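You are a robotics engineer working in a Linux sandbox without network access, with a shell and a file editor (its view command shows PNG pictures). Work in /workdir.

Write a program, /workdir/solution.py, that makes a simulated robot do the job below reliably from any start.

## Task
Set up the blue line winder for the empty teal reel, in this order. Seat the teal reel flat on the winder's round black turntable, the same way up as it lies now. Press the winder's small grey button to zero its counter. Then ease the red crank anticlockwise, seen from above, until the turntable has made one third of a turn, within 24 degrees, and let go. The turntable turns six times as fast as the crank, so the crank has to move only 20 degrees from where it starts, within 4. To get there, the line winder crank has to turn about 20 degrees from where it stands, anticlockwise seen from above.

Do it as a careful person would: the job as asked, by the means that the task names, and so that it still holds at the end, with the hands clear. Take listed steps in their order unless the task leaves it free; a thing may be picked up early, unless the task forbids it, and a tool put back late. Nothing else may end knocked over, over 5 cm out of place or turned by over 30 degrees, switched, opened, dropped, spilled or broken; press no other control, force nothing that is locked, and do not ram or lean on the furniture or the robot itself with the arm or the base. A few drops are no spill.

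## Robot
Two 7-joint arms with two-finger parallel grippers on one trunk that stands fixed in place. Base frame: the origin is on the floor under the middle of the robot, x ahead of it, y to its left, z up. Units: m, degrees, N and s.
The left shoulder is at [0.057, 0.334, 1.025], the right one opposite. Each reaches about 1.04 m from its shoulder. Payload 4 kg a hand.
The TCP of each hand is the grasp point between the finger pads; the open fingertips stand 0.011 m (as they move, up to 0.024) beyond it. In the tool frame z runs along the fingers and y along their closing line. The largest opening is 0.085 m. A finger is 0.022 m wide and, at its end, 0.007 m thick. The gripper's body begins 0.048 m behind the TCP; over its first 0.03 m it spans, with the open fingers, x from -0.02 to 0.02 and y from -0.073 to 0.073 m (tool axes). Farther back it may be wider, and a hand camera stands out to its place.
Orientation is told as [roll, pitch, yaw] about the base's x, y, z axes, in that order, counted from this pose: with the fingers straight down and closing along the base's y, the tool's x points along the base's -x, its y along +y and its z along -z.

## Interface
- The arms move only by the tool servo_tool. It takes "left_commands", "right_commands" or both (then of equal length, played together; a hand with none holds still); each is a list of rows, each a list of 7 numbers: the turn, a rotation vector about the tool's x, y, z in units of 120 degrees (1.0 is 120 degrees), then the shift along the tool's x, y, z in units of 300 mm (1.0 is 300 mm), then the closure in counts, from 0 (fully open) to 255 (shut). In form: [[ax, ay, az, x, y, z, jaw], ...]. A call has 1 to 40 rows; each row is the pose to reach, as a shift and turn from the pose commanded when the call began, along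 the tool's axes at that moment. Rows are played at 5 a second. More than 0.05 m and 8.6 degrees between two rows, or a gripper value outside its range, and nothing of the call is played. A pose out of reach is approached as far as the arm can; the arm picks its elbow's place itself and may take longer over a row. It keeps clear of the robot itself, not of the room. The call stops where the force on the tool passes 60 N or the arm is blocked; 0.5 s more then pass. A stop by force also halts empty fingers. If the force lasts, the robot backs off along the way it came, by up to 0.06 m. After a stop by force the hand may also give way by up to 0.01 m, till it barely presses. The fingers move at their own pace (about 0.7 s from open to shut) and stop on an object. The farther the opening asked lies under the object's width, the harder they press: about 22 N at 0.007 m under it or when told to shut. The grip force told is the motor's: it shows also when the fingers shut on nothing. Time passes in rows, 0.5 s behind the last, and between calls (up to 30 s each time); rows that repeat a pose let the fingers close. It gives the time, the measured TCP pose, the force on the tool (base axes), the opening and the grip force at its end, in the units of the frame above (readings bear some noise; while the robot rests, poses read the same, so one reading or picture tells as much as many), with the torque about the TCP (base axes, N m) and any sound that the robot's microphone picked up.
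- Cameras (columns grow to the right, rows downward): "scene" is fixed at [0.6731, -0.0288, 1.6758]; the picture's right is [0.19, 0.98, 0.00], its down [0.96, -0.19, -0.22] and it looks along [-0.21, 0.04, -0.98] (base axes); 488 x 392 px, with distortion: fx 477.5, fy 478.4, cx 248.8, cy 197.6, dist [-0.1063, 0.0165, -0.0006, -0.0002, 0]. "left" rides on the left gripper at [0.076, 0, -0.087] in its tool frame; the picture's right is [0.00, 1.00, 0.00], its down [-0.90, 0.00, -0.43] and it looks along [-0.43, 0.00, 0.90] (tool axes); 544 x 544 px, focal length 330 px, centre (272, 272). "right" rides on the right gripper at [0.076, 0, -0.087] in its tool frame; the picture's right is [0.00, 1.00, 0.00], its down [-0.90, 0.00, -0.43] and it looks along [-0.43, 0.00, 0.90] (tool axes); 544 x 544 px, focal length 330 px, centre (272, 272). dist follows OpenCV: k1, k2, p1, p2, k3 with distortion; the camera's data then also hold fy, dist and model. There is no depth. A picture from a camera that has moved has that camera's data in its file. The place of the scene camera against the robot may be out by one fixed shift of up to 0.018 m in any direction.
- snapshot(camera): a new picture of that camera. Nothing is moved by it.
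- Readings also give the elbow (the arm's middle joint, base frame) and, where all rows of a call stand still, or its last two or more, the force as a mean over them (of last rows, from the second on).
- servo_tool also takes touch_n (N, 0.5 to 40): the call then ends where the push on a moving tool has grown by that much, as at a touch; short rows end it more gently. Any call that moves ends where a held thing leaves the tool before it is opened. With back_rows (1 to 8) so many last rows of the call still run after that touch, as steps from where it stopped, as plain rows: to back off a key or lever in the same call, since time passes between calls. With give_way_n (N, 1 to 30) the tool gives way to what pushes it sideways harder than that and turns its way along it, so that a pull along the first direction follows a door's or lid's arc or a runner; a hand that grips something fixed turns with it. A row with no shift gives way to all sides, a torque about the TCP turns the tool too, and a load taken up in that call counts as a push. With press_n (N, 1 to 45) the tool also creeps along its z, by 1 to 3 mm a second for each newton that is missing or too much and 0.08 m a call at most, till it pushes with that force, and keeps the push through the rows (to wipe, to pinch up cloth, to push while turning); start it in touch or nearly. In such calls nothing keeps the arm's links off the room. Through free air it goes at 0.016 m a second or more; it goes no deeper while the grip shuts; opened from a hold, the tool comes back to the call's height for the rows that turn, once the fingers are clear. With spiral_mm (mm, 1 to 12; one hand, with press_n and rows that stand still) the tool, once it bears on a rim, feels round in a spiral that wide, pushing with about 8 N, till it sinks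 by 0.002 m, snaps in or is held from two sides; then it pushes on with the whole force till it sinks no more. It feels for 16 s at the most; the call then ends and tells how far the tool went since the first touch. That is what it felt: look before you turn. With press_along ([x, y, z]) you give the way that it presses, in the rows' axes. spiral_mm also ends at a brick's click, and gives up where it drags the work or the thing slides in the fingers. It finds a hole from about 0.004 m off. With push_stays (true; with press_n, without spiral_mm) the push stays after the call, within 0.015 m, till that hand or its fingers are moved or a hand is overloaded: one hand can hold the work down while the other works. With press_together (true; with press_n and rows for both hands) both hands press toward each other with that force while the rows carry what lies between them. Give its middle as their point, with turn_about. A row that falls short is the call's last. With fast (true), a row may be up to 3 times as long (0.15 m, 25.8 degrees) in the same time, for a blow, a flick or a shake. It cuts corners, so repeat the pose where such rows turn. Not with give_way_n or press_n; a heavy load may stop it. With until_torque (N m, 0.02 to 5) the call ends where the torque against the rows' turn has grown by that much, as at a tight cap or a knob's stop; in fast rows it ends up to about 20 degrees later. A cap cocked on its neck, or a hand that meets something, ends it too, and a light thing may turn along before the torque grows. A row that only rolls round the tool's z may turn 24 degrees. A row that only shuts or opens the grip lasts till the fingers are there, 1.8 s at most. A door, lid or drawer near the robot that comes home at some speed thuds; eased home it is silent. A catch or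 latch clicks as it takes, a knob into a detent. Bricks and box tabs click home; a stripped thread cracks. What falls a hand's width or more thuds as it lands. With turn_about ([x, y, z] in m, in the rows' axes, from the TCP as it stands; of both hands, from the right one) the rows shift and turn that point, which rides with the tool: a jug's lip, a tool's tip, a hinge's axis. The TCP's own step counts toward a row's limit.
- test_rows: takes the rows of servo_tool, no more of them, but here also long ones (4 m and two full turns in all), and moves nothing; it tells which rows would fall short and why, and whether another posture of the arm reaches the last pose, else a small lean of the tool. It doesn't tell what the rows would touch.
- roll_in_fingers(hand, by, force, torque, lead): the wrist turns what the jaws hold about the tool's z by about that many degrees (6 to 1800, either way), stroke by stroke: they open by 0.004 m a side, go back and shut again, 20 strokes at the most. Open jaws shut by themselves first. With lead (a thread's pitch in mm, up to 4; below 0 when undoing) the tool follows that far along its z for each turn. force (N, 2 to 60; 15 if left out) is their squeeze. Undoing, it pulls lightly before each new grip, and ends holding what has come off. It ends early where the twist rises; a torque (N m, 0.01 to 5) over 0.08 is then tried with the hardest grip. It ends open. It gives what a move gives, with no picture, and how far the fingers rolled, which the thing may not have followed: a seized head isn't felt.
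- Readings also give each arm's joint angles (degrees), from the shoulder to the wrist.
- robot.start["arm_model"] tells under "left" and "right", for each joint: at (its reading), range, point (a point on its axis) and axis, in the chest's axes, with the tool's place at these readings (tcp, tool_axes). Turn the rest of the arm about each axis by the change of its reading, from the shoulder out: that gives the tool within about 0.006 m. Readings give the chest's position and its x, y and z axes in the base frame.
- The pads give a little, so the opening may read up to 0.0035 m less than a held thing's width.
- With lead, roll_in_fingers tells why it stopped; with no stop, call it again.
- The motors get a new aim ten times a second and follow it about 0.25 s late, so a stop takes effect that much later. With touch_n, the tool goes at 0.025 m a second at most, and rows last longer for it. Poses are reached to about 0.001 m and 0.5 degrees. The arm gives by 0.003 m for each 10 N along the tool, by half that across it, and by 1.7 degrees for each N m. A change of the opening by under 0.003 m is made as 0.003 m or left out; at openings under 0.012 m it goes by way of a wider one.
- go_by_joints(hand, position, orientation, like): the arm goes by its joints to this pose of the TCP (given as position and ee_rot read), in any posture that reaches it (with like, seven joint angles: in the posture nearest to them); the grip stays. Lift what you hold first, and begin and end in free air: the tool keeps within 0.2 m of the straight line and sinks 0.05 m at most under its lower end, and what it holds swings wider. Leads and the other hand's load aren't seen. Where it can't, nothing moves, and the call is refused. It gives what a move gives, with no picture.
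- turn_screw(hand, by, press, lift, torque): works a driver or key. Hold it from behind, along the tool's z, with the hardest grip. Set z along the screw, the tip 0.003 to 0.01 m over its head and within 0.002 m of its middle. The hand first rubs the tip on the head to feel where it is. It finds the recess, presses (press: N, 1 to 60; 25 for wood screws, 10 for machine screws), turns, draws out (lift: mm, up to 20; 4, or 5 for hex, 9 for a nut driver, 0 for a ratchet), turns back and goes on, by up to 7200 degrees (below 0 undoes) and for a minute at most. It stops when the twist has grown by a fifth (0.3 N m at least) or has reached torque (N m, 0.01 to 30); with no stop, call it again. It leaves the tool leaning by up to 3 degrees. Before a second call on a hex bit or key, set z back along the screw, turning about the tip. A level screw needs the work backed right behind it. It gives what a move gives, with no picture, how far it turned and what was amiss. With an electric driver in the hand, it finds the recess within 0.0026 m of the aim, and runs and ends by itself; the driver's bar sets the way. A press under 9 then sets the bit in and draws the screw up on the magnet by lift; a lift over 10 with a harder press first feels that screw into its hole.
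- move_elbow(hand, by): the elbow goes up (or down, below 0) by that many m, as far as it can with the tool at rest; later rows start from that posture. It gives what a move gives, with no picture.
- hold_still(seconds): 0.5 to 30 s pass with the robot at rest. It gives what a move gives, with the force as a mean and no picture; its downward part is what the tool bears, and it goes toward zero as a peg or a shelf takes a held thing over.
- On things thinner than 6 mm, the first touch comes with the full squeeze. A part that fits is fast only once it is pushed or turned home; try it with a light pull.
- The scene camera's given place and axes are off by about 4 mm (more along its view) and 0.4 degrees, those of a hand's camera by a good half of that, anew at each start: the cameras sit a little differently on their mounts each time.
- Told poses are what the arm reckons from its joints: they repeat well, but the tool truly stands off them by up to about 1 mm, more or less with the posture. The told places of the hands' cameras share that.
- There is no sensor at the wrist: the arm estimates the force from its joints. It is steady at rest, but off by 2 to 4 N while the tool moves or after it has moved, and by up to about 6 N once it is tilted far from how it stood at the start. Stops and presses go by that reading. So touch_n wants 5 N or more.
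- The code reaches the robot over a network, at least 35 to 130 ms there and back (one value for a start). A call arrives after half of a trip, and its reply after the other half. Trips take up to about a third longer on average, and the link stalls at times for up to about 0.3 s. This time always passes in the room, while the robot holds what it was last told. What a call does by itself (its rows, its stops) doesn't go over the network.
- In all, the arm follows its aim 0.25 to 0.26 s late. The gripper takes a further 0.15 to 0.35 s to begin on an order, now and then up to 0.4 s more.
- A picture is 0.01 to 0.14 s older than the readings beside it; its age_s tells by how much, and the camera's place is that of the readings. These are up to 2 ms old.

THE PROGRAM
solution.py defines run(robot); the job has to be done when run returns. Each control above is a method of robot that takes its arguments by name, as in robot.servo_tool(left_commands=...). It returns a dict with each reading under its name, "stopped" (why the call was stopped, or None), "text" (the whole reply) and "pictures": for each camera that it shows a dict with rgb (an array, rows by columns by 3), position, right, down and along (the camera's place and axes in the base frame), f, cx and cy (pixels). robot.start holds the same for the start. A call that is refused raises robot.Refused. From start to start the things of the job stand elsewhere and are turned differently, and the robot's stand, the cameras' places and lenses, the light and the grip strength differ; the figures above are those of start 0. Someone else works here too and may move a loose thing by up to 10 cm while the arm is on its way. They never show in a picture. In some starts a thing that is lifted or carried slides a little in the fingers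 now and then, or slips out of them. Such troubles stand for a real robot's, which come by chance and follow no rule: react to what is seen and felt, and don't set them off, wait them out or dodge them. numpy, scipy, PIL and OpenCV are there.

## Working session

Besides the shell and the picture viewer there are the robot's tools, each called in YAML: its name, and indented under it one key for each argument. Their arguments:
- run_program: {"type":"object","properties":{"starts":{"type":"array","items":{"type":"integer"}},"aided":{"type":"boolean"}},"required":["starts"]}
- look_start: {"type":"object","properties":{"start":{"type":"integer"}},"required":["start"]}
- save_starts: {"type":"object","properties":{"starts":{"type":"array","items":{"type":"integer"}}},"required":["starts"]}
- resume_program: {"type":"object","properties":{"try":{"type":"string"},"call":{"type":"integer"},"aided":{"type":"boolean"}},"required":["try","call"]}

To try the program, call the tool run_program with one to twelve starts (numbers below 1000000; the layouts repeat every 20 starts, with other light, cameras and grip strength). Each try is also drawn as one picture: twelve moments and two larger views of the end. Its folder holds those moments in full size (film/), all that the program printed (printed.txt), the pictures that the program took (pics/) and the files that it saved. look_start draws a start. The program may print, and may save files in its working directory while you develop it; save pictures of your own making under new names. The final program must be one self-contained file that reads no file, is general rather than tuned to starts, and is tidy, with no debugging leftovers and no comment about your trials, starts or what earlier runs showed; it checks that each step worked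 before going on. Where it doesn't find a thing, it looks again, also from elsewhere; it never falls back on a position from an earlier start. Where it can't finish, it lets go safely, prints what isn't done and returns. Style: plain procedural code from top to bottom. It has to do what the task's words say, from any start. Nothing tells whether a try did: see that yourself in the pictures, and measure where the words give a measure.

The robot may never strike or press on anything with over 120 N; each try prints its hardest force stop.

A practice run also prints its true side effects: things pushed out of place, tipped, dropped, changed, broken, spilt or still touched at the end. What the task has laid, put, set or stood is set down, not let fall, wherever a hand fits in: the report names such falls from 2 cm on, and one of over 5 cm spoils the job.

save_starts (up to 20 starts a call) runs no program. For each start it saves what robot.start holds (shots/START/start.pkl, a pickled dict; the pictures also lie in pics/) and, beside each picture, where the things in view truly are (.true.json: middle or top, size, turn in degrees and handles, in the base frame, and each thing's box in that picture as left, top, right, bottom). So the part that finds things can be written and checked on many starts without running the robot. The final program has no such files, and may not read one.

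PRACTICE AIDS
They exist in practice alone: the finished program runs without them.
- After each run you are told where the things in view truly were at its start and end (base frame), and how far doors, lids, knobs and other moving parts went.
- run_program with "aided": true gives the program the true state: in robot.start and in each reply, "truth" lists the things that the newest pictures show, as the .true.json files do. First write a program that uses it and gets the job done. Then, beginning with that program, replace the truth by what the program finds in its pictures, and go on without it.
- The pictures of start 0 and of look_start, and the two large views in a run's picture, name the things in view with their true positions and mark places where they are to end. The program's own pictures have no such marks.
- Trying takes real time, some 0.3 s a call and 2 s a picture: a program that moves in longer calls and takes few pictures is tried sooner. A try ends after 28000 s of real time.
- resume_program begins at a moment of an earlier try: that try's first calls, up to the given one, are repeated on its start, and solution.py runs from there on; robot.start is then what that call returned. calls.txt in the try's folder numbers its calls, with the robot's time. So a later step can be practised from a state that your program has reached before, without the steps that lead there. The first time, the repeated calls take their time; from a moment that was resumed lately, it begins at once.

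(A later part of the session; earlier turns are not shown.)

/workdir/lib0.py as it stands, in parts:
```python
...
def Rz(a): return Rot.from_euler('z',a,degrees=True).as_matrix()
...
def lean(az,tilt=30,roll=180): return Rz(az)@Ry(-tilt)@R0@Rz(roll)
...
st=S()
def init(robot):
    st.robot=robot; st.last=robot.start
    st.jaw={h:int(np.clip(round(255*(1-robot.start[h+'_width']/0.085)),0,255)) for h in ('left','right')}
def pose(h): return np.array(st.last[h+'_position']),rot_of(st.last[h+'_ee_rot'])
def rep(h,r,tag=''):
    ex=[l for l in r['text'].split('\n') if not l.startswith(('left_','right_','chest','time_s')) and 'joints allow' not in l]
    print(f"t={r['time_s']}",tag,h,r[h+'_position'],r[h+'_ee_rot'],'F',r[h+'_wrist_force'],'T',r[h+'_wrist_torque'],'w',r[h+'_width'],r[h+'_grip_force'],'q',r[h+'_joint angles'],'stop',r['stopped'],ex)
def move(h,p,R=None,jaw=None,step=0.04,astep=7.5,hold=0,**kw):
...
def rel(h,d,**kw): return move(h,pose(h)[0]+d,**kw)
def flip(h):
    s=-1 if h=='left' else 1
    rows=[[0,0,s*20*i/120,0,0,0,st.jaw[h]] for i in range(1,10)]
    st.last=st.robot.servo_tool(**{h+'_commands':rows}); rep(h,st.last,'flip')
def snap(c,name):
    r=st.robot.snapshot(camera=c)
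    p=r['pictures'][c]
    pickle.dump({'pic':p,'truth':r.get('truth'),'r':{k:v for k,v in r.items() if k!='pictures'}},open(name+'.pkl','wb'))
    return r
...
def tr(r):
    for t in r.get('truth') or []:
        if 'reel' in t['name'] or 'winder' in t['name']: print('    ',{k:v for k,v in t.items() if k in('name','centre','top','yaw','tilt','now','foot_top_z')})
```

run_program:
  starts: [10]
  aided: true

```text
start 10: the program ran to its end; ended at 61 s after 38 calls; force stops 0; side effects: none; picture: runs/003_start10/film.png
truly, at the start (base frame, m): fly reel middle [0.578, 0.07, 0.783], turned -90.0 degrees; winder cradle top [0.72, 0.13, 0.794], turned -90.0 degrees; line winder zero button middle [0.665, -0.03, 0.792], slid to -0.0 (shut 0.0, open 0.003); line winder crank middle [0.709, -0.01, 0.854], turned to 0.0 degrees (shut 0.0, open 360.0); dubbing pick middle [0.544, 0.17, 0.764], turned -95.0 degrees; resin head fly middle [0.624, 0.268, 0.775], turned -90.0 degrees; line wax tin middle [0.45, -0.1, 0.77], turned -90.0 degrees; wax applicator middle [0.34, -0.09, 0.78], turned -90.0 degrees; whip finisher middle [0.553, 0.317, 0.764], turned -86.0 degrees; resin head fly middle [0.652, 0.268, 0.775], turned -90.0 degrees; cork pad middle [0.64, 0.27, 0.766], turned -90.0 degrees; fly reel middle [0.578, -0.06, 0.783], turned -90.0 degrees; line winder cradle middle [0.72, 0.13, 0.794], turned to 0.0 degrees (shut 0.0, open 360.0); line winder supply spool middle [0.78, 0.08, 0.854], turned to 0.0 degrees (shut 0.0, open 360.0); ultraviolet torch switch middle [0.645, 0.418, 0.792], turned to -18.0 degrees (shut -18.0, open 18.0); bead head hook middle [0.532, 0.465, 0.762], turned -180.0 degrees
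truly, at the end (base frame, m): fly reel middle [0.578, 0.07, 0.783], turned -90.0 degrees; winder cradle top [0.72, 0.13, 0.794], turned -90.0 degrees; line winder zero button middle [0.665, -0.03, 0.792], slid to -0.0 (shut 0.0, open 0.003); line winder crank middle [0.709, -0.01, 0.854], turned to 0.0 degrees (shut 0.0, open 360.0); fly reel middle [0.578, -0.06, 0.783], turned -90.0 degrees; line wax tin middle [0.45, -0.1, 0.77], turned -90.0 degrees; line winder supply spool middle [0.78, 0.08, 0.854], turned to 0.0 degrees (shut 0.0, open 360.0); line winder cradle middle [0.72, 0.13, 0.794], turned to 0.0 degrees (shut 0.0, open 360.0); dubbing pick middle [0.544, 0.17, 0.764], turned -95.0 degrees; wax applicator middle [0.34, -0.09, 0.78], turned -90.0 degrees; resin head fly middle [0.624, 0.268, 0.775], turned -90.0 degrees; resin head fly middle [0.652, 0.268, 0.775], turned -90.0 degrees; cork pad middle [0.64, 0.27, 0.766], turned -90.0 degrees; tippet spool middle [0.95, -0.07, 0.815], turned -106.0 degrees; tippet spool middle [0.95, -0.07, 0.805], turned -98.0 degrees; tippet spool middle [0.95, -0.07, 0.795], turned -80.0 degrees
truly, parts that move: line winder zero button slides from 0 (shut) to 3 (open) mm: -0 at the start, -0 to -0 on the way, -0 at the end; line winder crank turns from 0 (shut) to 360 (open) degrees: 0 at the start, 0 to 0 on the way, 0 at the end; line winder cradle turns from 0 (shut) to 360 (open) degrees: 0 at the start, 0 to 0 on the way, 0 at the end; line winder supply spool turns from 0 (shut) to 360 (open) degrees: 0 at the start, 0 to 0 on the way, 0 at the end; ultraviolet torch switch turns from -18 (shut) to 18 (open) degrees: -18 at the start, -18 to -18 on the way, -18 at the end; drying wheel power switch turns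 from -18 (shut) to 18 (open) degrees: -18 at the start, -18 to -18 on the way, -18 at the end
.6877 0.1487 0.8701] left [0.6877, 0.1485, 0.8703] [0.1, 30.3, 150.0] F [-1.6, 0.5, -0.9] T [0.09, -0.22, 0.22] w 0.085 0.0 q [9.9, 40.0, -2.8, 92.1, -21.9, 20.4, 37.2] stop None []
t=28.0 [0.6797 0.1998 0.8426] left [0.6795, 0.1996, 0.843] [-0.1, 64.7, 120.0] F [-0.1, 0.8, -1.3] T [0.01, -0.07, 0.22] w 0.085 0.1 q [-47.6, 80.2, -65.4, 95.3, -4.4, 14.7, 93.0] stop None []
t=31.2 [0.6394 0.13   0.8426] left [0.6394, 0.1305, 0.8419] [0.9, 65.0, -179.2] F [-1.8, 0.8, -1.6] T [0.23, -0.26, 0.06] w 0.085 0.0 q [-6.4, 76.8, -62.1, 121.8, -29.9, -94.9, 52.5] stop None []
t=34.0 [0.55 0.1  1.  ] left [0.5496, 0.0993, 1.0005] [-0.3, 30.0, 160.0] F [-0.1, 0.5, -0.7] T [0.12, 0.02, 0.01] w 0.0 30.1 q [-21.1, 54.4, -96.8, 103.0, -98.5, -75.5, 112.4] stop None []
t=39.0 [ 0.5  -0.16  1.05] right [0.5002, -0.1596, 1.0497] [0.3, -55.0, 74.7] F [2.3, 0.4, 0.1] T [0.07, 0.16, 0.16] w 0.085 0.2 q [-19.7, 104.2, -164.3, 109.3, 87.7, 109.7, 175.2] stop None []
t=42.8 [ 0.45 -0.2   1.1 ] right [0.4497, -0.2002, 1.1008] [-0.2, -0.2, -0.1] F [-0.5, 0.4, -0.6] T [-0.11, 0.01, -0.1] w 0.085 0.0 q [-26.6, 44.3, -99.3, 79.6, 45.5, 104.0, 117.4] stop None []
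t=44.8 [0.45 0.3  1.1 ] left [0.4507, 0.3005, 1.1001] [0.2, 29.9, 179.7] F [-0.7, 0.2, -1.1] T [0.14, -0.18, -0.05] w 0.085 0.1 q [-59.0, 46.9, -126.3, 111.3, -115.4, -88.4, 110.6] stop None []
t=48.1 flip right [0.4497, -0.2002, 1.1] [-0.1, 0.2, -179.9] F [0.1, -0.7, 0.0] T [-0.03, -0.02, -0.01] w 0.085 0.1 q [41.1, 13.8, 30.5, 82.1, -7.0, 85.8, -10.8] stop None []
t=50.9 [ 0.6719 -0.01    0.9361] right [0.6714, -0.0101, 0.936] [0.2, 29.7, 180.0] F [-1.1, -1.0, -1.5] T [0.24, -0.06, 0.16] w 0.085 0.1 q [51.2, 43.2, 30.7, 75.6, -7.5, 39.8, -27.9] stop None []
t=52.9 [ 0.6762 -0.0258  0.9261] right [0.6767, -0.0263, 0.9261] [0.0, 30.3, -154.9] F [-0.2, -1.0, 0.4] T [0.24, 0.23, 0.01] w 0.085 0.0 q [31.3, 38.4, 8.3, 82.7, -9.6, 29.2, 6.1] stop None []
t=55.5 [ 0.6427 -0.0414  0.8909] right [0.6427, -0.0414, 0.8913] [0.1, 65.0, -155.0] F [0.9, -1.4, 1.5] T [0.5, 0.4, 0.28] w 0.085 0.1 q [24.4, 44.3, -3.9, 121.6, -4.4, -51.0, 4.3] stop None []
t=58.5 [ 0.6846 -0.0798  0.8909] right [0.6843, -0.0795, 0.8905] [0.3, 65.1, -109.8] F [1.9, -1.9, -0.4] T [0.47, 0.05, 0.18] w 0.085 0.0 q [-7.7, 54.6, -10.4, 89.1, 96.8, -52.6, -41.7] stop None []
t=61.1 [ 0.6145 -0.0536  0.8578] right [0.6145, -0.0537, 0.858] [0.1, 45.1, -154.8] F [1.2, -1.2, -0.9] T [0.45, 0.33, 0.22] w 0.085 0.1 q [38.5, 38.4, 16.2, 115.6, 20.0, -19.5, -26.4] stop None []
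```

```bash
cd /workdir; cat > mm.py <<'E'
import pickle,cv2,numpy as np,sys
run=sys.argv[1]; names=sys.argv[2:]
ims=[]
for n in names:
    im=pickle.load(open(f'{run}/{n}.pkl','rb'))['pic']['rgb'][:,:,::-1].copy()
    im=cv2.copyMakeBorder(im,0,544-im.shape[0],0,544-im.shape[1],0)
    cv2.putText(im,n,(5,20),0,0.7,(0,255,255),2); ims.append(im)
c=3 if len(ims)!=4 else 2
while len(ims)%c: ims.append(np.zeros_like(ims[0]))
cv2.imwrite('view/m.png',np.vstack([np.hstack(ims[i:i+c]) for i in range(0,len(ims),c)]))
E
python3 mm.py runs/003_start10 over r0 r1 r2 r3 r4 t0 t1 t2; cp view/m.png view/m1.png;  python3 mm.py runs/003_start10 t3 closed hand0 c0 c1 c2 c3 b0; head -c 2200 runs/003_start10/printed.txt
```

```text
<class 'list'>
t=3.1 flip left [0.4359, 0.1452, 1.0692] [0.1, 0.2, -179.9] F [0.0, -0.1, -0.9] T [0.03, 0.13, 0.05] w 0.085 0.1 q [76.9, 31.9, 85.6, 86.5, -31.9, 90.5, 7.4] stop None []
t=5.3 [0.6092 0.05   1.0356] left [0.6085, 0.0507, 1.0355] [-0.1, 29.8, 179.7] F [-1.6, 1.1, -0.8] T [0.06, -0.34, -0.01] w 0.085 0.0 q [76.7, 45.6, 82.3, 83.9, -47.2, 59.1, 4.5] stop None []
t=7.5 [0.5384 0.07   0.8561] left [0.5392, 0.0702, 0.8556] [0.2, 30.1, -179.7] F [-0.3, 0.0, -1.4] T [0.12, -0.01, 0.05] w 0.085 0.1 q [79.8, 49.4, 66.3, 112.3, -68.7, 29.3, 23.2] stop None []
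t=10.2 [0.5238 0.07   0.8171] left [0.5232, 0.0694, 0.8169] [0.1, 54.8, -179.7] F [-3.1, -0.1, -0.1] T [0.21, -0.28, 0.16] w 0.085 0.1 q [98.3, 80.9, 77.4, 129.6, -139.3, 33.5, 61.7] stop None []
t=13.4 [0.5628 0.07   0.8466] left [0.5628, 0.0699, 0.8466] [-0.2, 5.3, 179.8] F [-0.1, 1.1, -1.1] T [-0.06, 0.08, 0.12] w 0.085 0.1 q [57.6, 52.0, 55.2, 84.0, -44.8, 62.2, 4.8] stop None []
t=17.9 [0.5483 0.1162 0.8125] left [0.5488, 0.1163, 0.813] [0.5, 59.9, 120.5] F [0.5, 0.2, -2.6] T [-0.14, -0.22, 0.1] w 0.085 0.1 q [-44.0, 79.5, -64.1, 122.2, -9.4, -15.0, 95.7] stop None []
t=20.3 [0.5618 0.0929 0.8416] left [0.5617, 0.0926, 0.8415] [0.0, 20.2, 119.6] F [-0.7, 0.6, -0.4] T [0.01, 0.0, 0.18] w 0.085 0.1 q [12.1, 37.8, -8.5, 98.9, -16.7, 29.5, 55.7] stop None []
t=23.2 [0.6803 0.13   0.9   ] left [0.6798, 0.1306, 0.8998] [-0.4, 29.9, -179.9] F [-1.6, 1.1, -1.0] T [-0.01, -0.21, 0.02] w 0.085 0.1 q [43.4, 40.4, 33.3, 90.5, -21.7, 26.9, -5.2] stop None []
t=25.4 [0.6877 0.1487 0.8701] left [0.6877, 0.1485, 0.8703] [0.1, 30.3, 150.0] F [-1.6, 0.5, -0.9] T [0.09, -0.22, 0.22] w 0.085 0.0 q [9.9, 40.0, -2.8, 92.1, -21.9, 20.4, 37.2] stop None []
t=28.0 [0.6797 0.1998 0.8426] left [0.6795, 0.1996, 0.843] [-0.1, 64.7, 120.0] F [-0.1, 0.8, -1.3] T [0.01, -0.07, 0.22] w 0.085 0.1 q [-47.6, 80.2, -65.4, 95.3, -4.4, 14.7, 93.0] stop None []
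t=31.2 [0.6394 0.13   0.8426] left [0.6394, 0.1305, 0.8419] [0.9, 65.0, -179.2] F [-1.8, 0.8, -1.6] T [0.23, -0.26, 0.06] w 0.085 0.0 q [-6.4, 76.8, -62.1, 121.8, -29.9, -94.9, 52.5] stop None []
t=34.0 [0.55 0.1  1.  ] left [0.5496, 0.0993, 1.0005] [-0.3, 30.0, 160.0] F [-0.1, 0
```

View /workdir/view/m1.png

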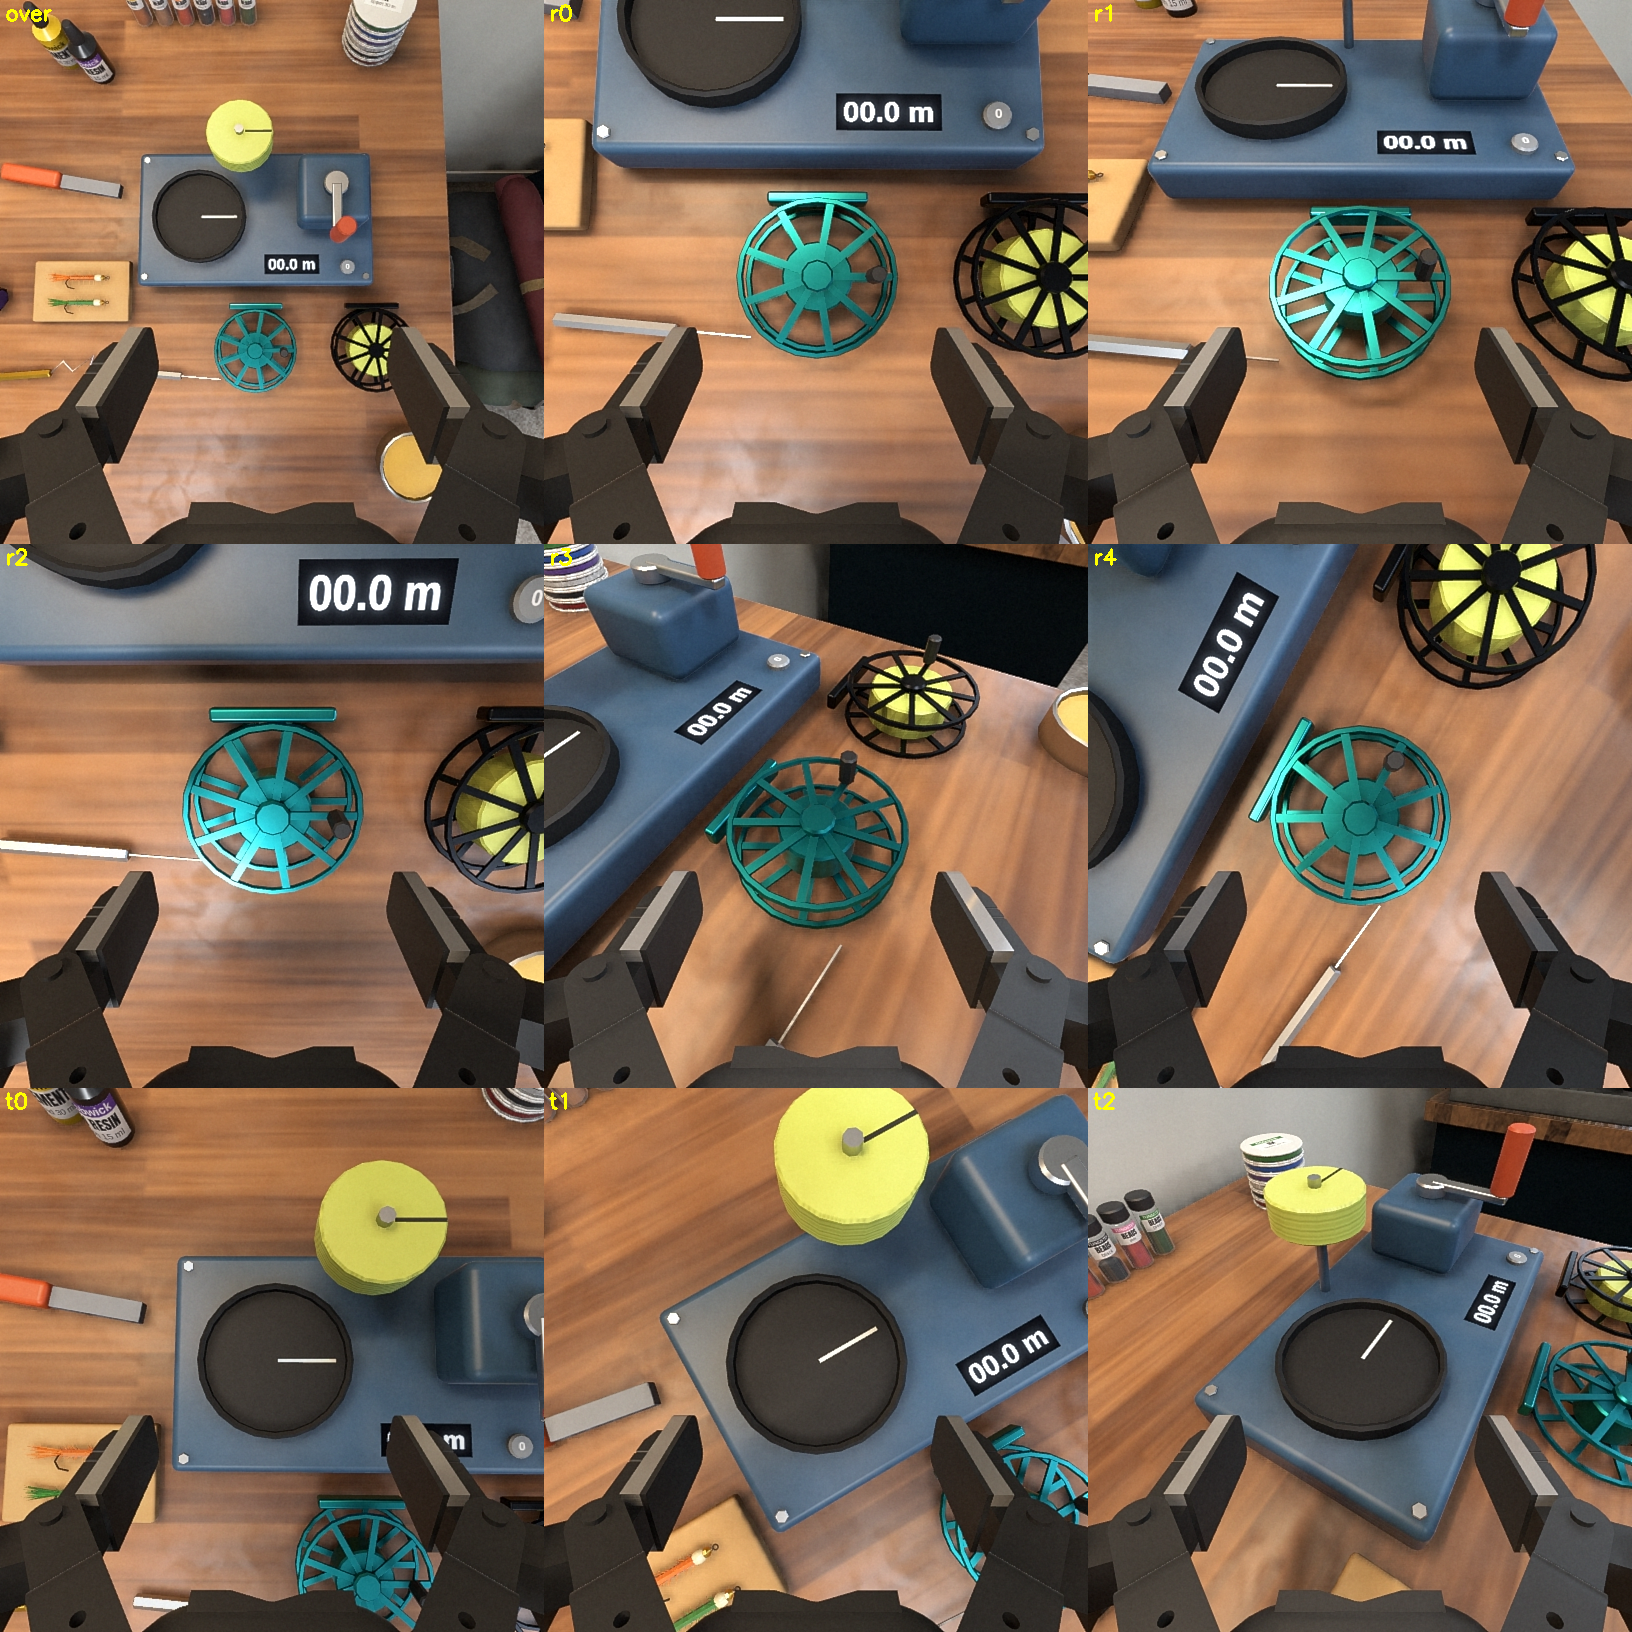

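View /workdir/view/m.png

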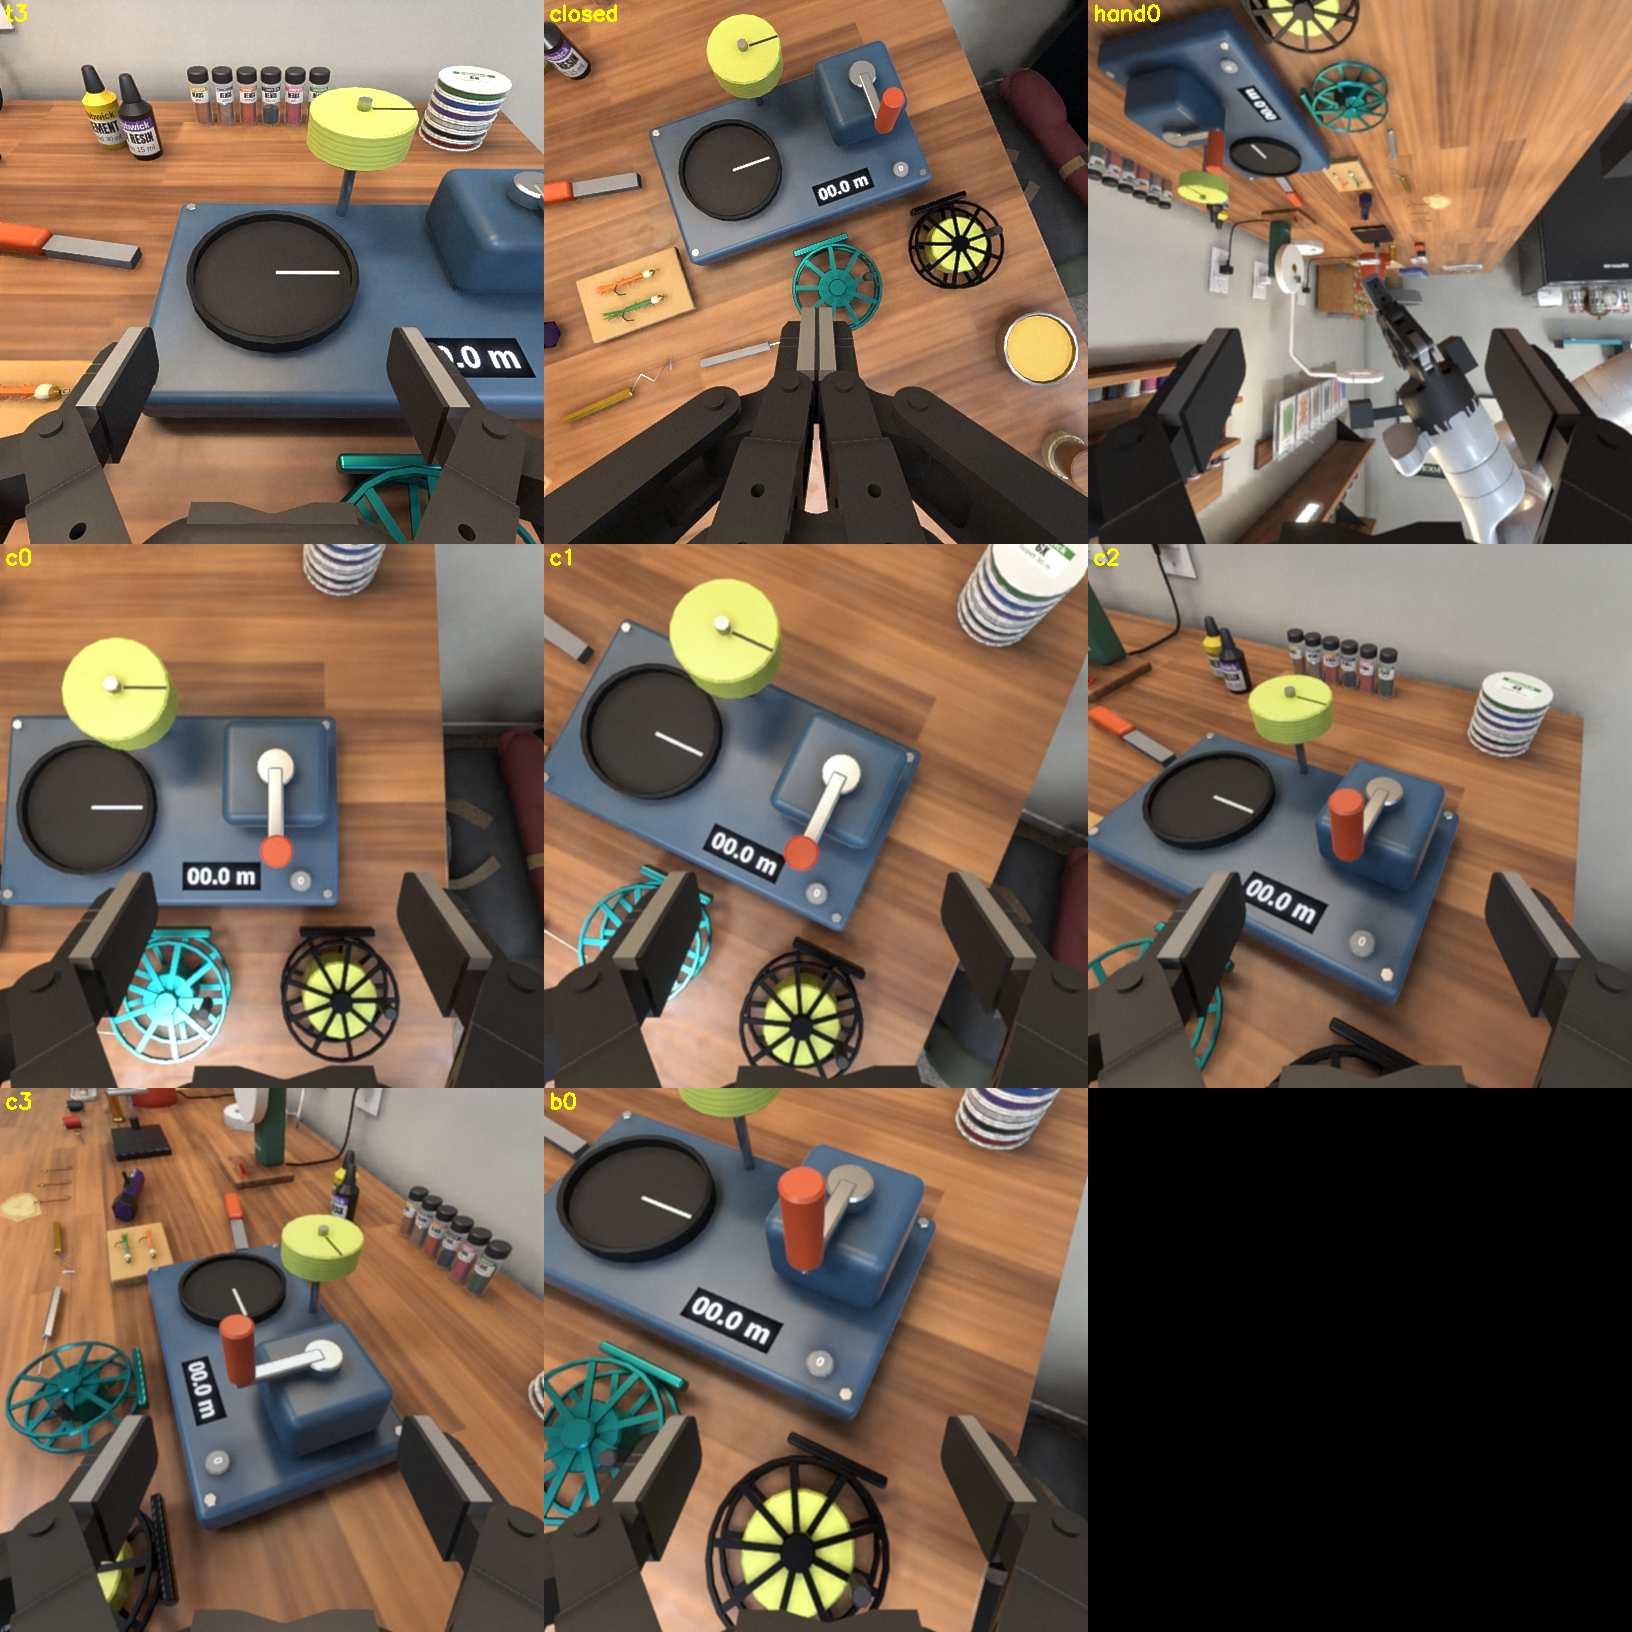

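```bash
cd /workdir; python3 -c "
import pickle,cv2,numpy as np
def L(n): return pickle.load(open(f'runs/003_start10/{n}.pkl','rb'))['pic']['rgb'][:,:,::-1]
def crop(n,x,y,s=100): return cv2.resize(L(n)[y-s:y+s,x-s:x+s],(800,800),interpolation=cv2.INTER_CUBIC)
def br(im): return (255*(im/255.)**0.5).astype(np.uint8)
ims=[crop('r3',270,290,110),br(crop('t3',272,280)),br(crop('t0',275,272)),crop('hand0',335,365)]
cv2.imwrite('view/m.png',np.vstack([np.hstack(ims[i*2:i*2+2]) for i in range(2)]))
"
```

```text
(no output)
```

View /workdir/view/m.png

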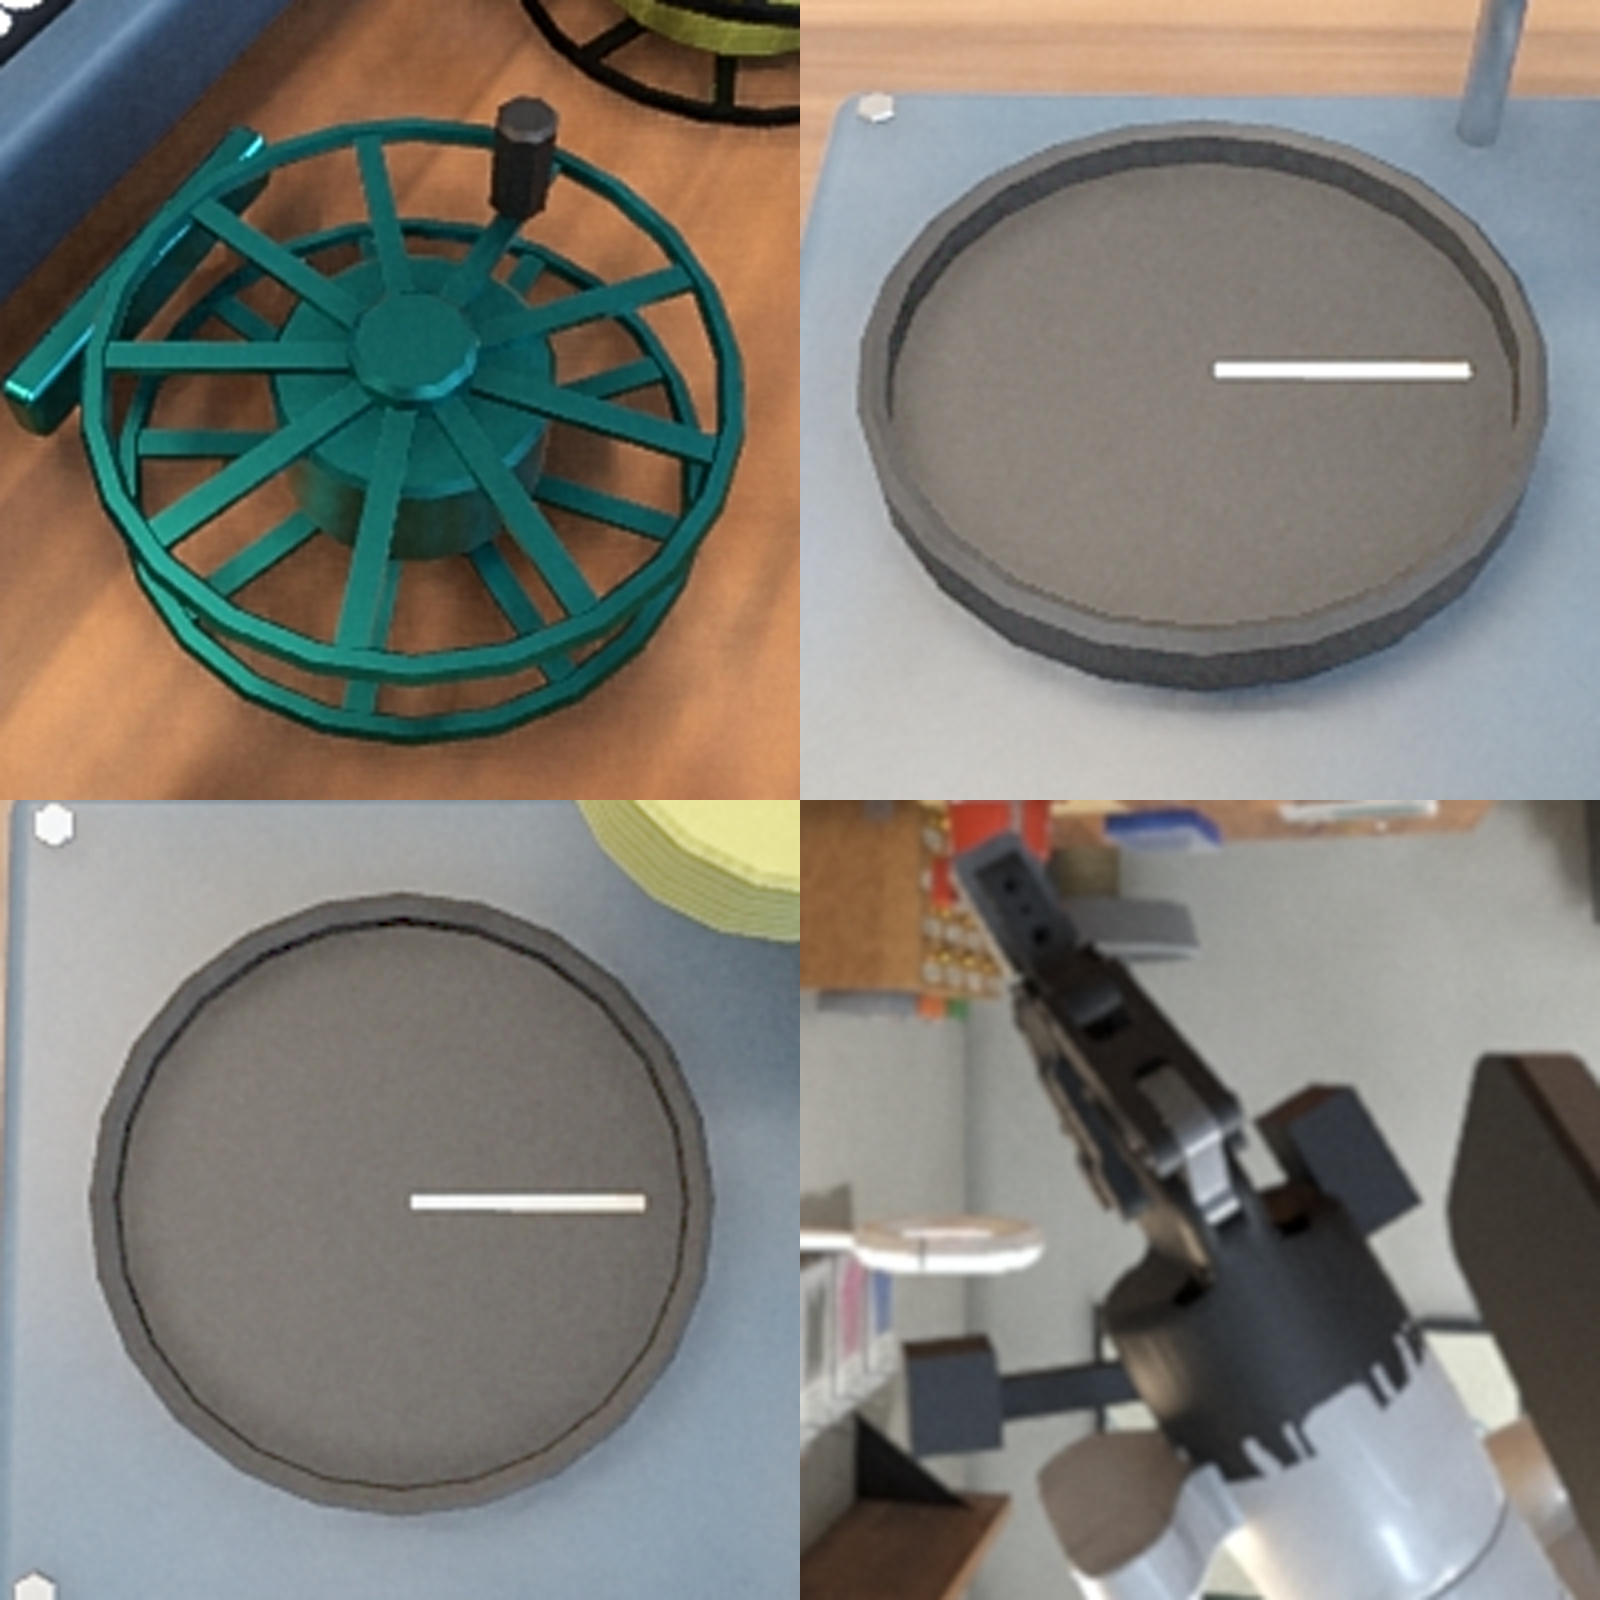

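```bash
cd /workdir; cat > fitdims.py <<'E'
import pickle,cv2,numpy as np
from scipy.optimize import least_squares
from scipy.spatial.transform import Rotation as Rot
def L(n,run='runs/003_start10'): return pickle.load(open(f'{run}/{n}.pkl','rb'))['pic']
def cam(p,e):
    A=np.array([p['right'],p['down'],p['along']]).T
    return p['position']+A@e[:3], A@Rot.from_rotvec(e[3:6]).as_matrix()
def proj(P,p,e):
    c,A=cam(p,e); q=(P-c)@A
    return q[...,:2]/q[...,2:]*p['f']+[p['cx']-0.5,p['cy']-0.5]
def cyl(r,z0,z1,c=(0,0),n=24):
    a=np.arange(n)*2*np.pi/n
    return np.array([[c[0]+r*np.cos(t),c[1]+r*np.sin(t),z] for t in a for z in(z0,z1)])
def box(x0,x1,y0,y1,z0,z1): return np.array([[x,y,z] for x in(x0,x1) for y in(y0,y1) for z in(z0,z1)])
def rz(a): return Rot.from_euler('z',a,degrees=True).as_matrix()
def reel(d):
    ro,ri,h,zt,sw,ar,capr,capz,f0,f1,fl,fz0,fz1,sz0,sz1=d
    P=[]
    for z in(0,zt-h):
        for k in range(20):
            P.append(np.array([[r*np.cos(t),r*np.sin(t),z+dz] for r in(ri,ro) for t in(k*np.pi/10,(k+1)*np.pi/10) for dz in(0,h)]))
        for k in range(9): P.append(box(0,ri+0.0005,-sw/2,sw/2,z+sz0,z+sz1)@rz(40*k).T)
    P+= [cyl(ar,0.003,zt-0.003),cyl(capr,zt,capz),box(-fl,fl,f0,f1,fz0,fz1)]
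    return P
def render(parts,p,e,S=4,blur=0.9):
    im=np.zeros((544*S,544*S),np.uint8)
    for P in parts:
        q=((proj(P,p,e)+0.5)*S-0.5)*16
        cv2.fillConvexPoly(im,cv2.convexHull(np.round(q).astype(np.int32)),255,cv2.LINE_8,4)
    return cv2.GaussianBlur(cv2.resize(im,(544,544),interpolation=cv2.INTER_AREA).astype(np.float32)/255,(0,0),blur)
def teal(p):
    r,g,b=[p['rgb'][...,i].astype(np.float32) for i in range(3)]
    return (((g-r)>0.1*g+3)&(b-g<0.25*(g-r)+3)).astype(np.float32)
def gn(f,x,h,its=8,prior=None):
    x=np.array(x,float); x0=x.copy()
    for it in range(its):
        r=f(x); J=np.stack([(f(x+np.eye(len(x))[i]*h[i])-f(x-np.eye(len(x))[i]*h[i]))/2 for i in range(len(x))],1)
        H=J.T@J; dx=-np.linalg.solve(H+1e-3*np.diag(np.diag(H))+1e-3*np.eye(len(x)),J.T@r)
        x+=np.clip(dx,-6,6)*h; print(it,(r**2).sum())
    return x
if __name__=='__main__':
    pics=[L(n) for n in['r0','r1','r2','r3','r4']]
    d0=[.045,.042,.003,.028,.005,.02,.009,.031,.045,.051,.03,.008,.02,.0005,.0025]
    def parts(x): return [P@rz(-90).T+[x[0],x[1],0.76] for P in reel(x[8:])]
    x=np.r_[0.575,0.07,np.zeros(6),d0]
    for blur,its in((3,3),(1.2,4)):
        M=[cv2.GaussianBlur(teal(p),(0,0),blur) for p in pics]
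        def f(x):
            Ps=parts(x)
            return np.concatenate([(render(Ps,p,x[2:8],3,blur)-m)[170:400,150:390].ravel() for p,m in zip(pics,M)])
        x=gn(f,x,np.r_[[2e-4]*5,[1e-3]*3,[2e-4]*15],its)
    print(np.round(x[:8],4)); print(dict(zip('ro,ri,h,zt,sw,ar,capr,capz,f0,f1,fl,fz0,fz1,sz0,sz1'.split(','),np.round(x[8:],4))))
    np.save('e_left10.npy',x[2:8])
    ims=[]
    for p in pics:
        im=np.dstack([teal(p),render(parts(x),p,x[2:8]),teal(p)])*255
        ims.append(cv2.resize(im[170:400,150:390],None,fx=2,fy=2))
    cv2.imwrite('view/m.png',np.hstack(ims[:4]))
E
time python3 fitdims.py
```

```text
0 6921.8936
1 1575.3425
2 1244.0562
0 2509.6099
1 2399.2231
2 2390.5078
3 2365.0415
[ 5.745e-01  6.930e-02 -1.000e-04 -1.300e-03 -3.100e-03  1.100e-03
 -2.600e-03 -1.500e-03]
{'ro': np.float64(0.0456), 'ri': np.float64(0.0426), 'h': np.float64(0.0022), 'zt': np.float64(0.0272), 'sw': np.float64(0.0045), 'ar': np.float64(0.02), 'capr': np.float64(0.009), 'capz': np.float64(0.031), 'f0': np.float64(0.0449), 'f1': np.float64(0.0512), 'fl': np.float64(0.0295), 'fz0': np.float64(0.0101), 'fz1': np.float64(0.0198), 'sz0': np.float64(0.0012), 'sz1': np.float64(0.0022)}[ WARN:0@7.305] global loadsave.cpp:1063 imwrite_ Unsupported depth image for selected encoder is fallbacked to CV_8U.

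real	0m7.529s
user	0m8.730s
sys	0m0.648s
```

View /workdir/view/m.png

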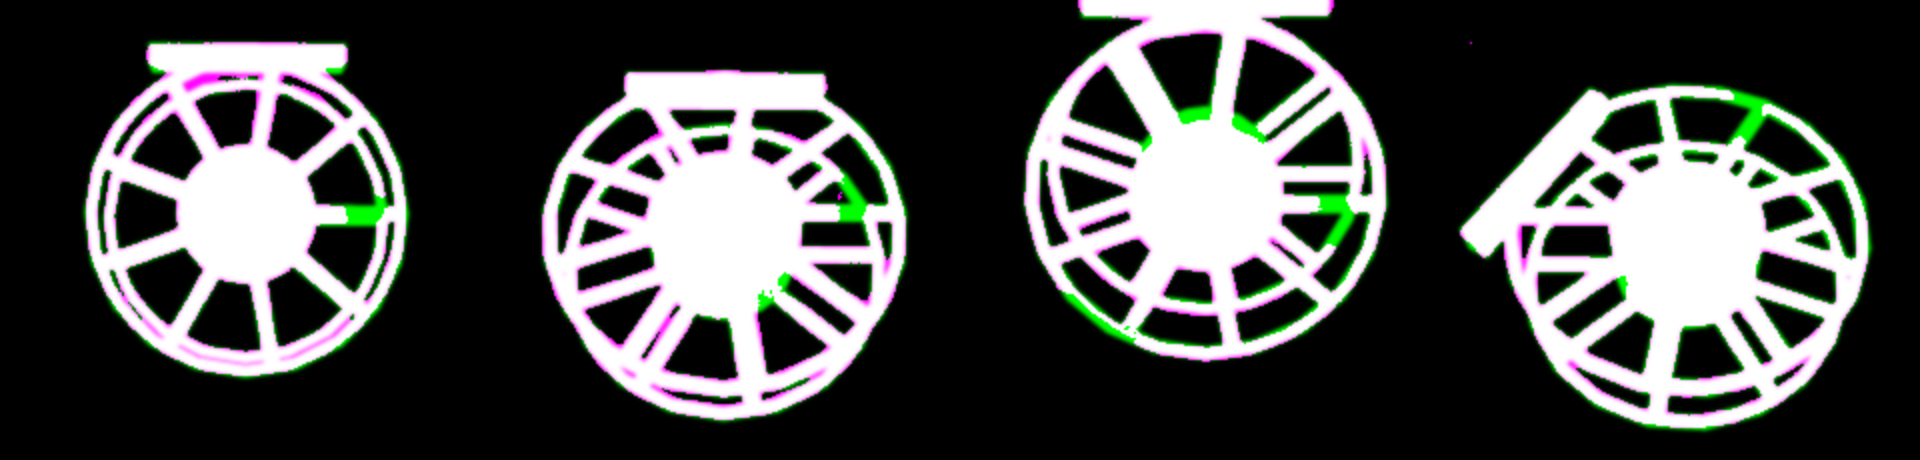

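```bash
cd /workdir; cat > fit2.py <<'E'
from fitdims import *
e=np.load('e_left10.npy')
def tri(obs):
    return least_squares(lambda P:np.concatenate([proj(P,L(n),e)-uv for n,uv in obs]),[0.6,0,0.8])
for name,obs in dict(knob=[('r0',(333,273)),('r1',(338,259)),('r2',(340,285)),('r3',(305,213)),('r4',(307,217))],
   button=[('r0',(454,114)),('r1',(437,142)),('r3',(234,116)),('over',(347,267)),('t0',(521,358)),('t2',(429,168))],
   hub=[('over',(336,181)),('t2',(343,96)),('r3',(105,21)),('closed',(318,72))],
   htop=[('over',(347,226)),('t2',(434,41)),('closed',(349,98))],
   spool=[('over',(239,129)),('t0',(387,128)),('t1',(309,50)),('t2',(226,90)),('t3',(365,101))],
   line0=[('t0',(278,272)),('t1',(276,272)),('t2',(275,270)),('t3',(276,272))],
   line1=[('t0',(336,272)),('t1',(333,240)),('t2',(303,233)),('t3',(339,272))],
   scr1=[('t0',(188,178)),('t1',(129,230)),('t2',(123,302)),('t3',(191,207))],
   scr2=[('t0',(183,371)),('t1',(237,428)),('t2',(332,422)),('r0',(59,131))],
   ).items():
    s=tri(obs); print(name,np.round(s.x,4),np.round(np.abs(s.fun).max(),1))
def dark(p):
    return (p['rgb'].astype(int)[...,2]-p['rgb'].astype(int)[...,0]<4)&(p['rgb'].max(2)<85)
pics=[L(n) for n in['t0','t1','t2','t3','over']]
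x=np.r_[0.72,0.13,0.0505,0.791,0.80,e[:3]]
for blur in(2,1):
    M=[cv2.GaussianBlur(dark(p).astype(np.float32),(0,0),blur) for p in pics]
    W=[render([cyl(0.056,0.79,0.8,(0.72,0.13))],p,e)>0.5 for p in pics]
    def f(x): return np.concatenate([(render([cyl(x[2],x[3],x[4],x[:2],48)],p,np.r_[x[5:8],e[3:]],4,blur)-m)[w] for p,m,w in zip(pics,M,W)])
    x=gn(f,x,np.ones(8)*2e-4,4)
print(np.round(x,4))
def red(p):
    r,g,b=[p['rgb'][...,i].astype(np.float32) for i in range(3)]
    return ((r>1.9*g)&(g-b<0.2*r)&(r>60)).astype(np.float32)
pics=[L(n) for n in['c0','c1','c2','c3','b0']]
x=np.r_[0.69,-0.01,0.008,0.848,0.888,0,0,0]
for blur in(3,1):
    M=[cv2.GaussianBlur(red(p),(0,0),blur) for p in pics]
    W=[render([cyl(0.014,0.84,0.895,(0.69,-0.01))],p,e*0)>0.5 for p in pics]
    def f(x): return np.concatenate([(render([cyl(x[2],x[3],x[4],x[:2],48)],p,np.r_[x[5:8],0,0,0],4,blur)-m)[w] for p,m,w in zip(pics,M,W)])
    x=gn(f,x,np.ones(8)*2e-4,5)
print(np.round(x,4))
E
python3 fit2.py | grep -v '^[0-9] '
```

```text
knob [0.5743 0.0386 0.8044] 1.4
button [ 0.664  -0.0313  0.7956] 2.2
hub [ 0.7412 -0.0109  0.8439] 1.9
htop [ 0.6887 -0.0108  0.8858] 0.8
spool [0.7803 0.0784 0.8704] 1.7
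line0 [0.7194 0.127  0.7945] 0.6
line1 [0.7194 0.0883 0.7944] 1.0
scr1 [0.7857 0.1903 0.7907] 0.5
scr2 [0.6538 0.1902 0.7936] 2.3
[ 7.196e-01  1.294e-01  4.990e-02  7.915e-01  7.997e-01  2.000e-04
 -1.000e-03  9.000e-04]
[ 6.907e-01 -1.220e-02  7.400e-03  8.457e-01  8.823e-01 -1.400e-03
 -7.000e-04  6.600e-03]
```

```bash
cd /workdir; cat lib0.py > solution.py; cat >> solution.py <<'E'
def J(w): return int(round(255*(1-w/0.085)))
def tipto(h,p,R,off=(-0.009,0,0.024),**kw): return move(h,np.array(p)-R@np.array(off),R,**kw)
def run(robot):
    init(robot)
    knob=np.array([0.575,0.039,0.788]); tt=np.array([0.72,0.13,0.794]); bt=np.array([0.665,-0.03,0.794])
    h='left'; R=lean(0); Z=np.array([0,0,1.])
    flip(h)
    tipto(h,knob+0.07*Z,R,jaw=J(0.026),hold=1)
    tipto(h,knob+0.025*Z,R,hold=1); tr(snap(h,'pre'))
    tipto(h,knob+0.008*Z,R,hold=1)
    tipto(h,knob-0.006*Z,R,step=0.002,touch_n=5)
    print('tip',pose(h)[0]+pose(h)[1]@[-0.011,0,0.024])
    rel(h,0.002*Z,hold=1); tr(snap(h,'at'))
    move(h,None,jaw=255,hold=3); tr(snap(h,'grip'))
    p0=pose(h)[0]
    rel(h,0.05*Z,step=0.012,hold=1); tr(snap(h,'lift'))
    st.last=robot.hold_still(seconds=1); rep(h,st.last)
    d=tt-[0.575,0.07,0.76]
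    move(h,p0+d+0.016*Z,R,step=0.015,hold=2); tr(snap(h,'hover'))
    move(h,p0+d-0.006*Z,R,step=0.002,touch_n=5); print('rel',pose(h)[0]-p0-d); tr(snap(h,'down'))
    move(h,None,jaw=J(0.026),hold=3); tr(snap(h,'open'))
    rel(h,0.05*Z,step=0.015,hold=1); tr(snap(h,'after'))
    rel(h,0.05*Z,hold=1)
    move(h,[0.5,0.3,1.05],R)
    h='right'; R=lean(20); flip(h)
    tipto(h,bt+0.12*Z-R[:,2]*[1,1,0]*0.08,R,jaw=255,hold=1); tr(snap(h,'b_over'))
    tipto(h,bt+0.02*Z,R,off=(-0.011,0,0.024),hold=1); tr(snap(h,'b_pre')); snap('scene','s_bpre')
    tipto(h,bt+0.004*Z,R,off=(-0.011,0,0.024),hold=1)
    for k in range(10):
        r=tipto(h,bt+(0.003-0.001*k)*Z,R,off=(-0.011,0,0.024),hold=2)
        print('tip',pose(h)[0]+pose(h)[1]@[-0.011,0,0.024]); tr(snap(h,'b_%d'%k))
        if r['right_wrist_force'][2]>12: break
    tipto(h,bt+0.02*Z,R,off=(-0.011,0,0.024),hold=1); tr(snap(h,'b_post'))
    tipto(h,bt+0.13*Z-R[:,2]*[1,1,0]*0.08,R,hold=1)
    piv=np.array([0.74,-0.01,0.866])
    def at(a): return piv+Rz(a)@[-0.05,0,0]
    R=lean(0)
    tipto(h,at(0)+0.05*Z,R,off=(0,0,0.012),jaw=J(0.04),hold=2); tr(snap(h,'c_pre'))
    tipto(h,at(0)+0.004*Z,R,off=(0,0,0.012),step=0.015,hold=2); tr(snap(h,'c_at'))
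    move(h,None,jaw=255,hold=3); tr(snap(h,'c_grip'))
    for a in(5,10,15,20):
        tipto(h,at(a)+0.004*Z,lean(a),off=(0,0,0.012),step=0.001,astep=1,hold=2); tr(snap(h,'c_%d'%a))
    move(h,None,jaw=J(0.04),hold=3); tr(snap(h,'c_open'))
    rel(h,0.06*Z,step=0.015,hold=1); tr(snap(h,'c_after')); tr(snap('scene','s_end'))
E
```

```text
(no output)
```

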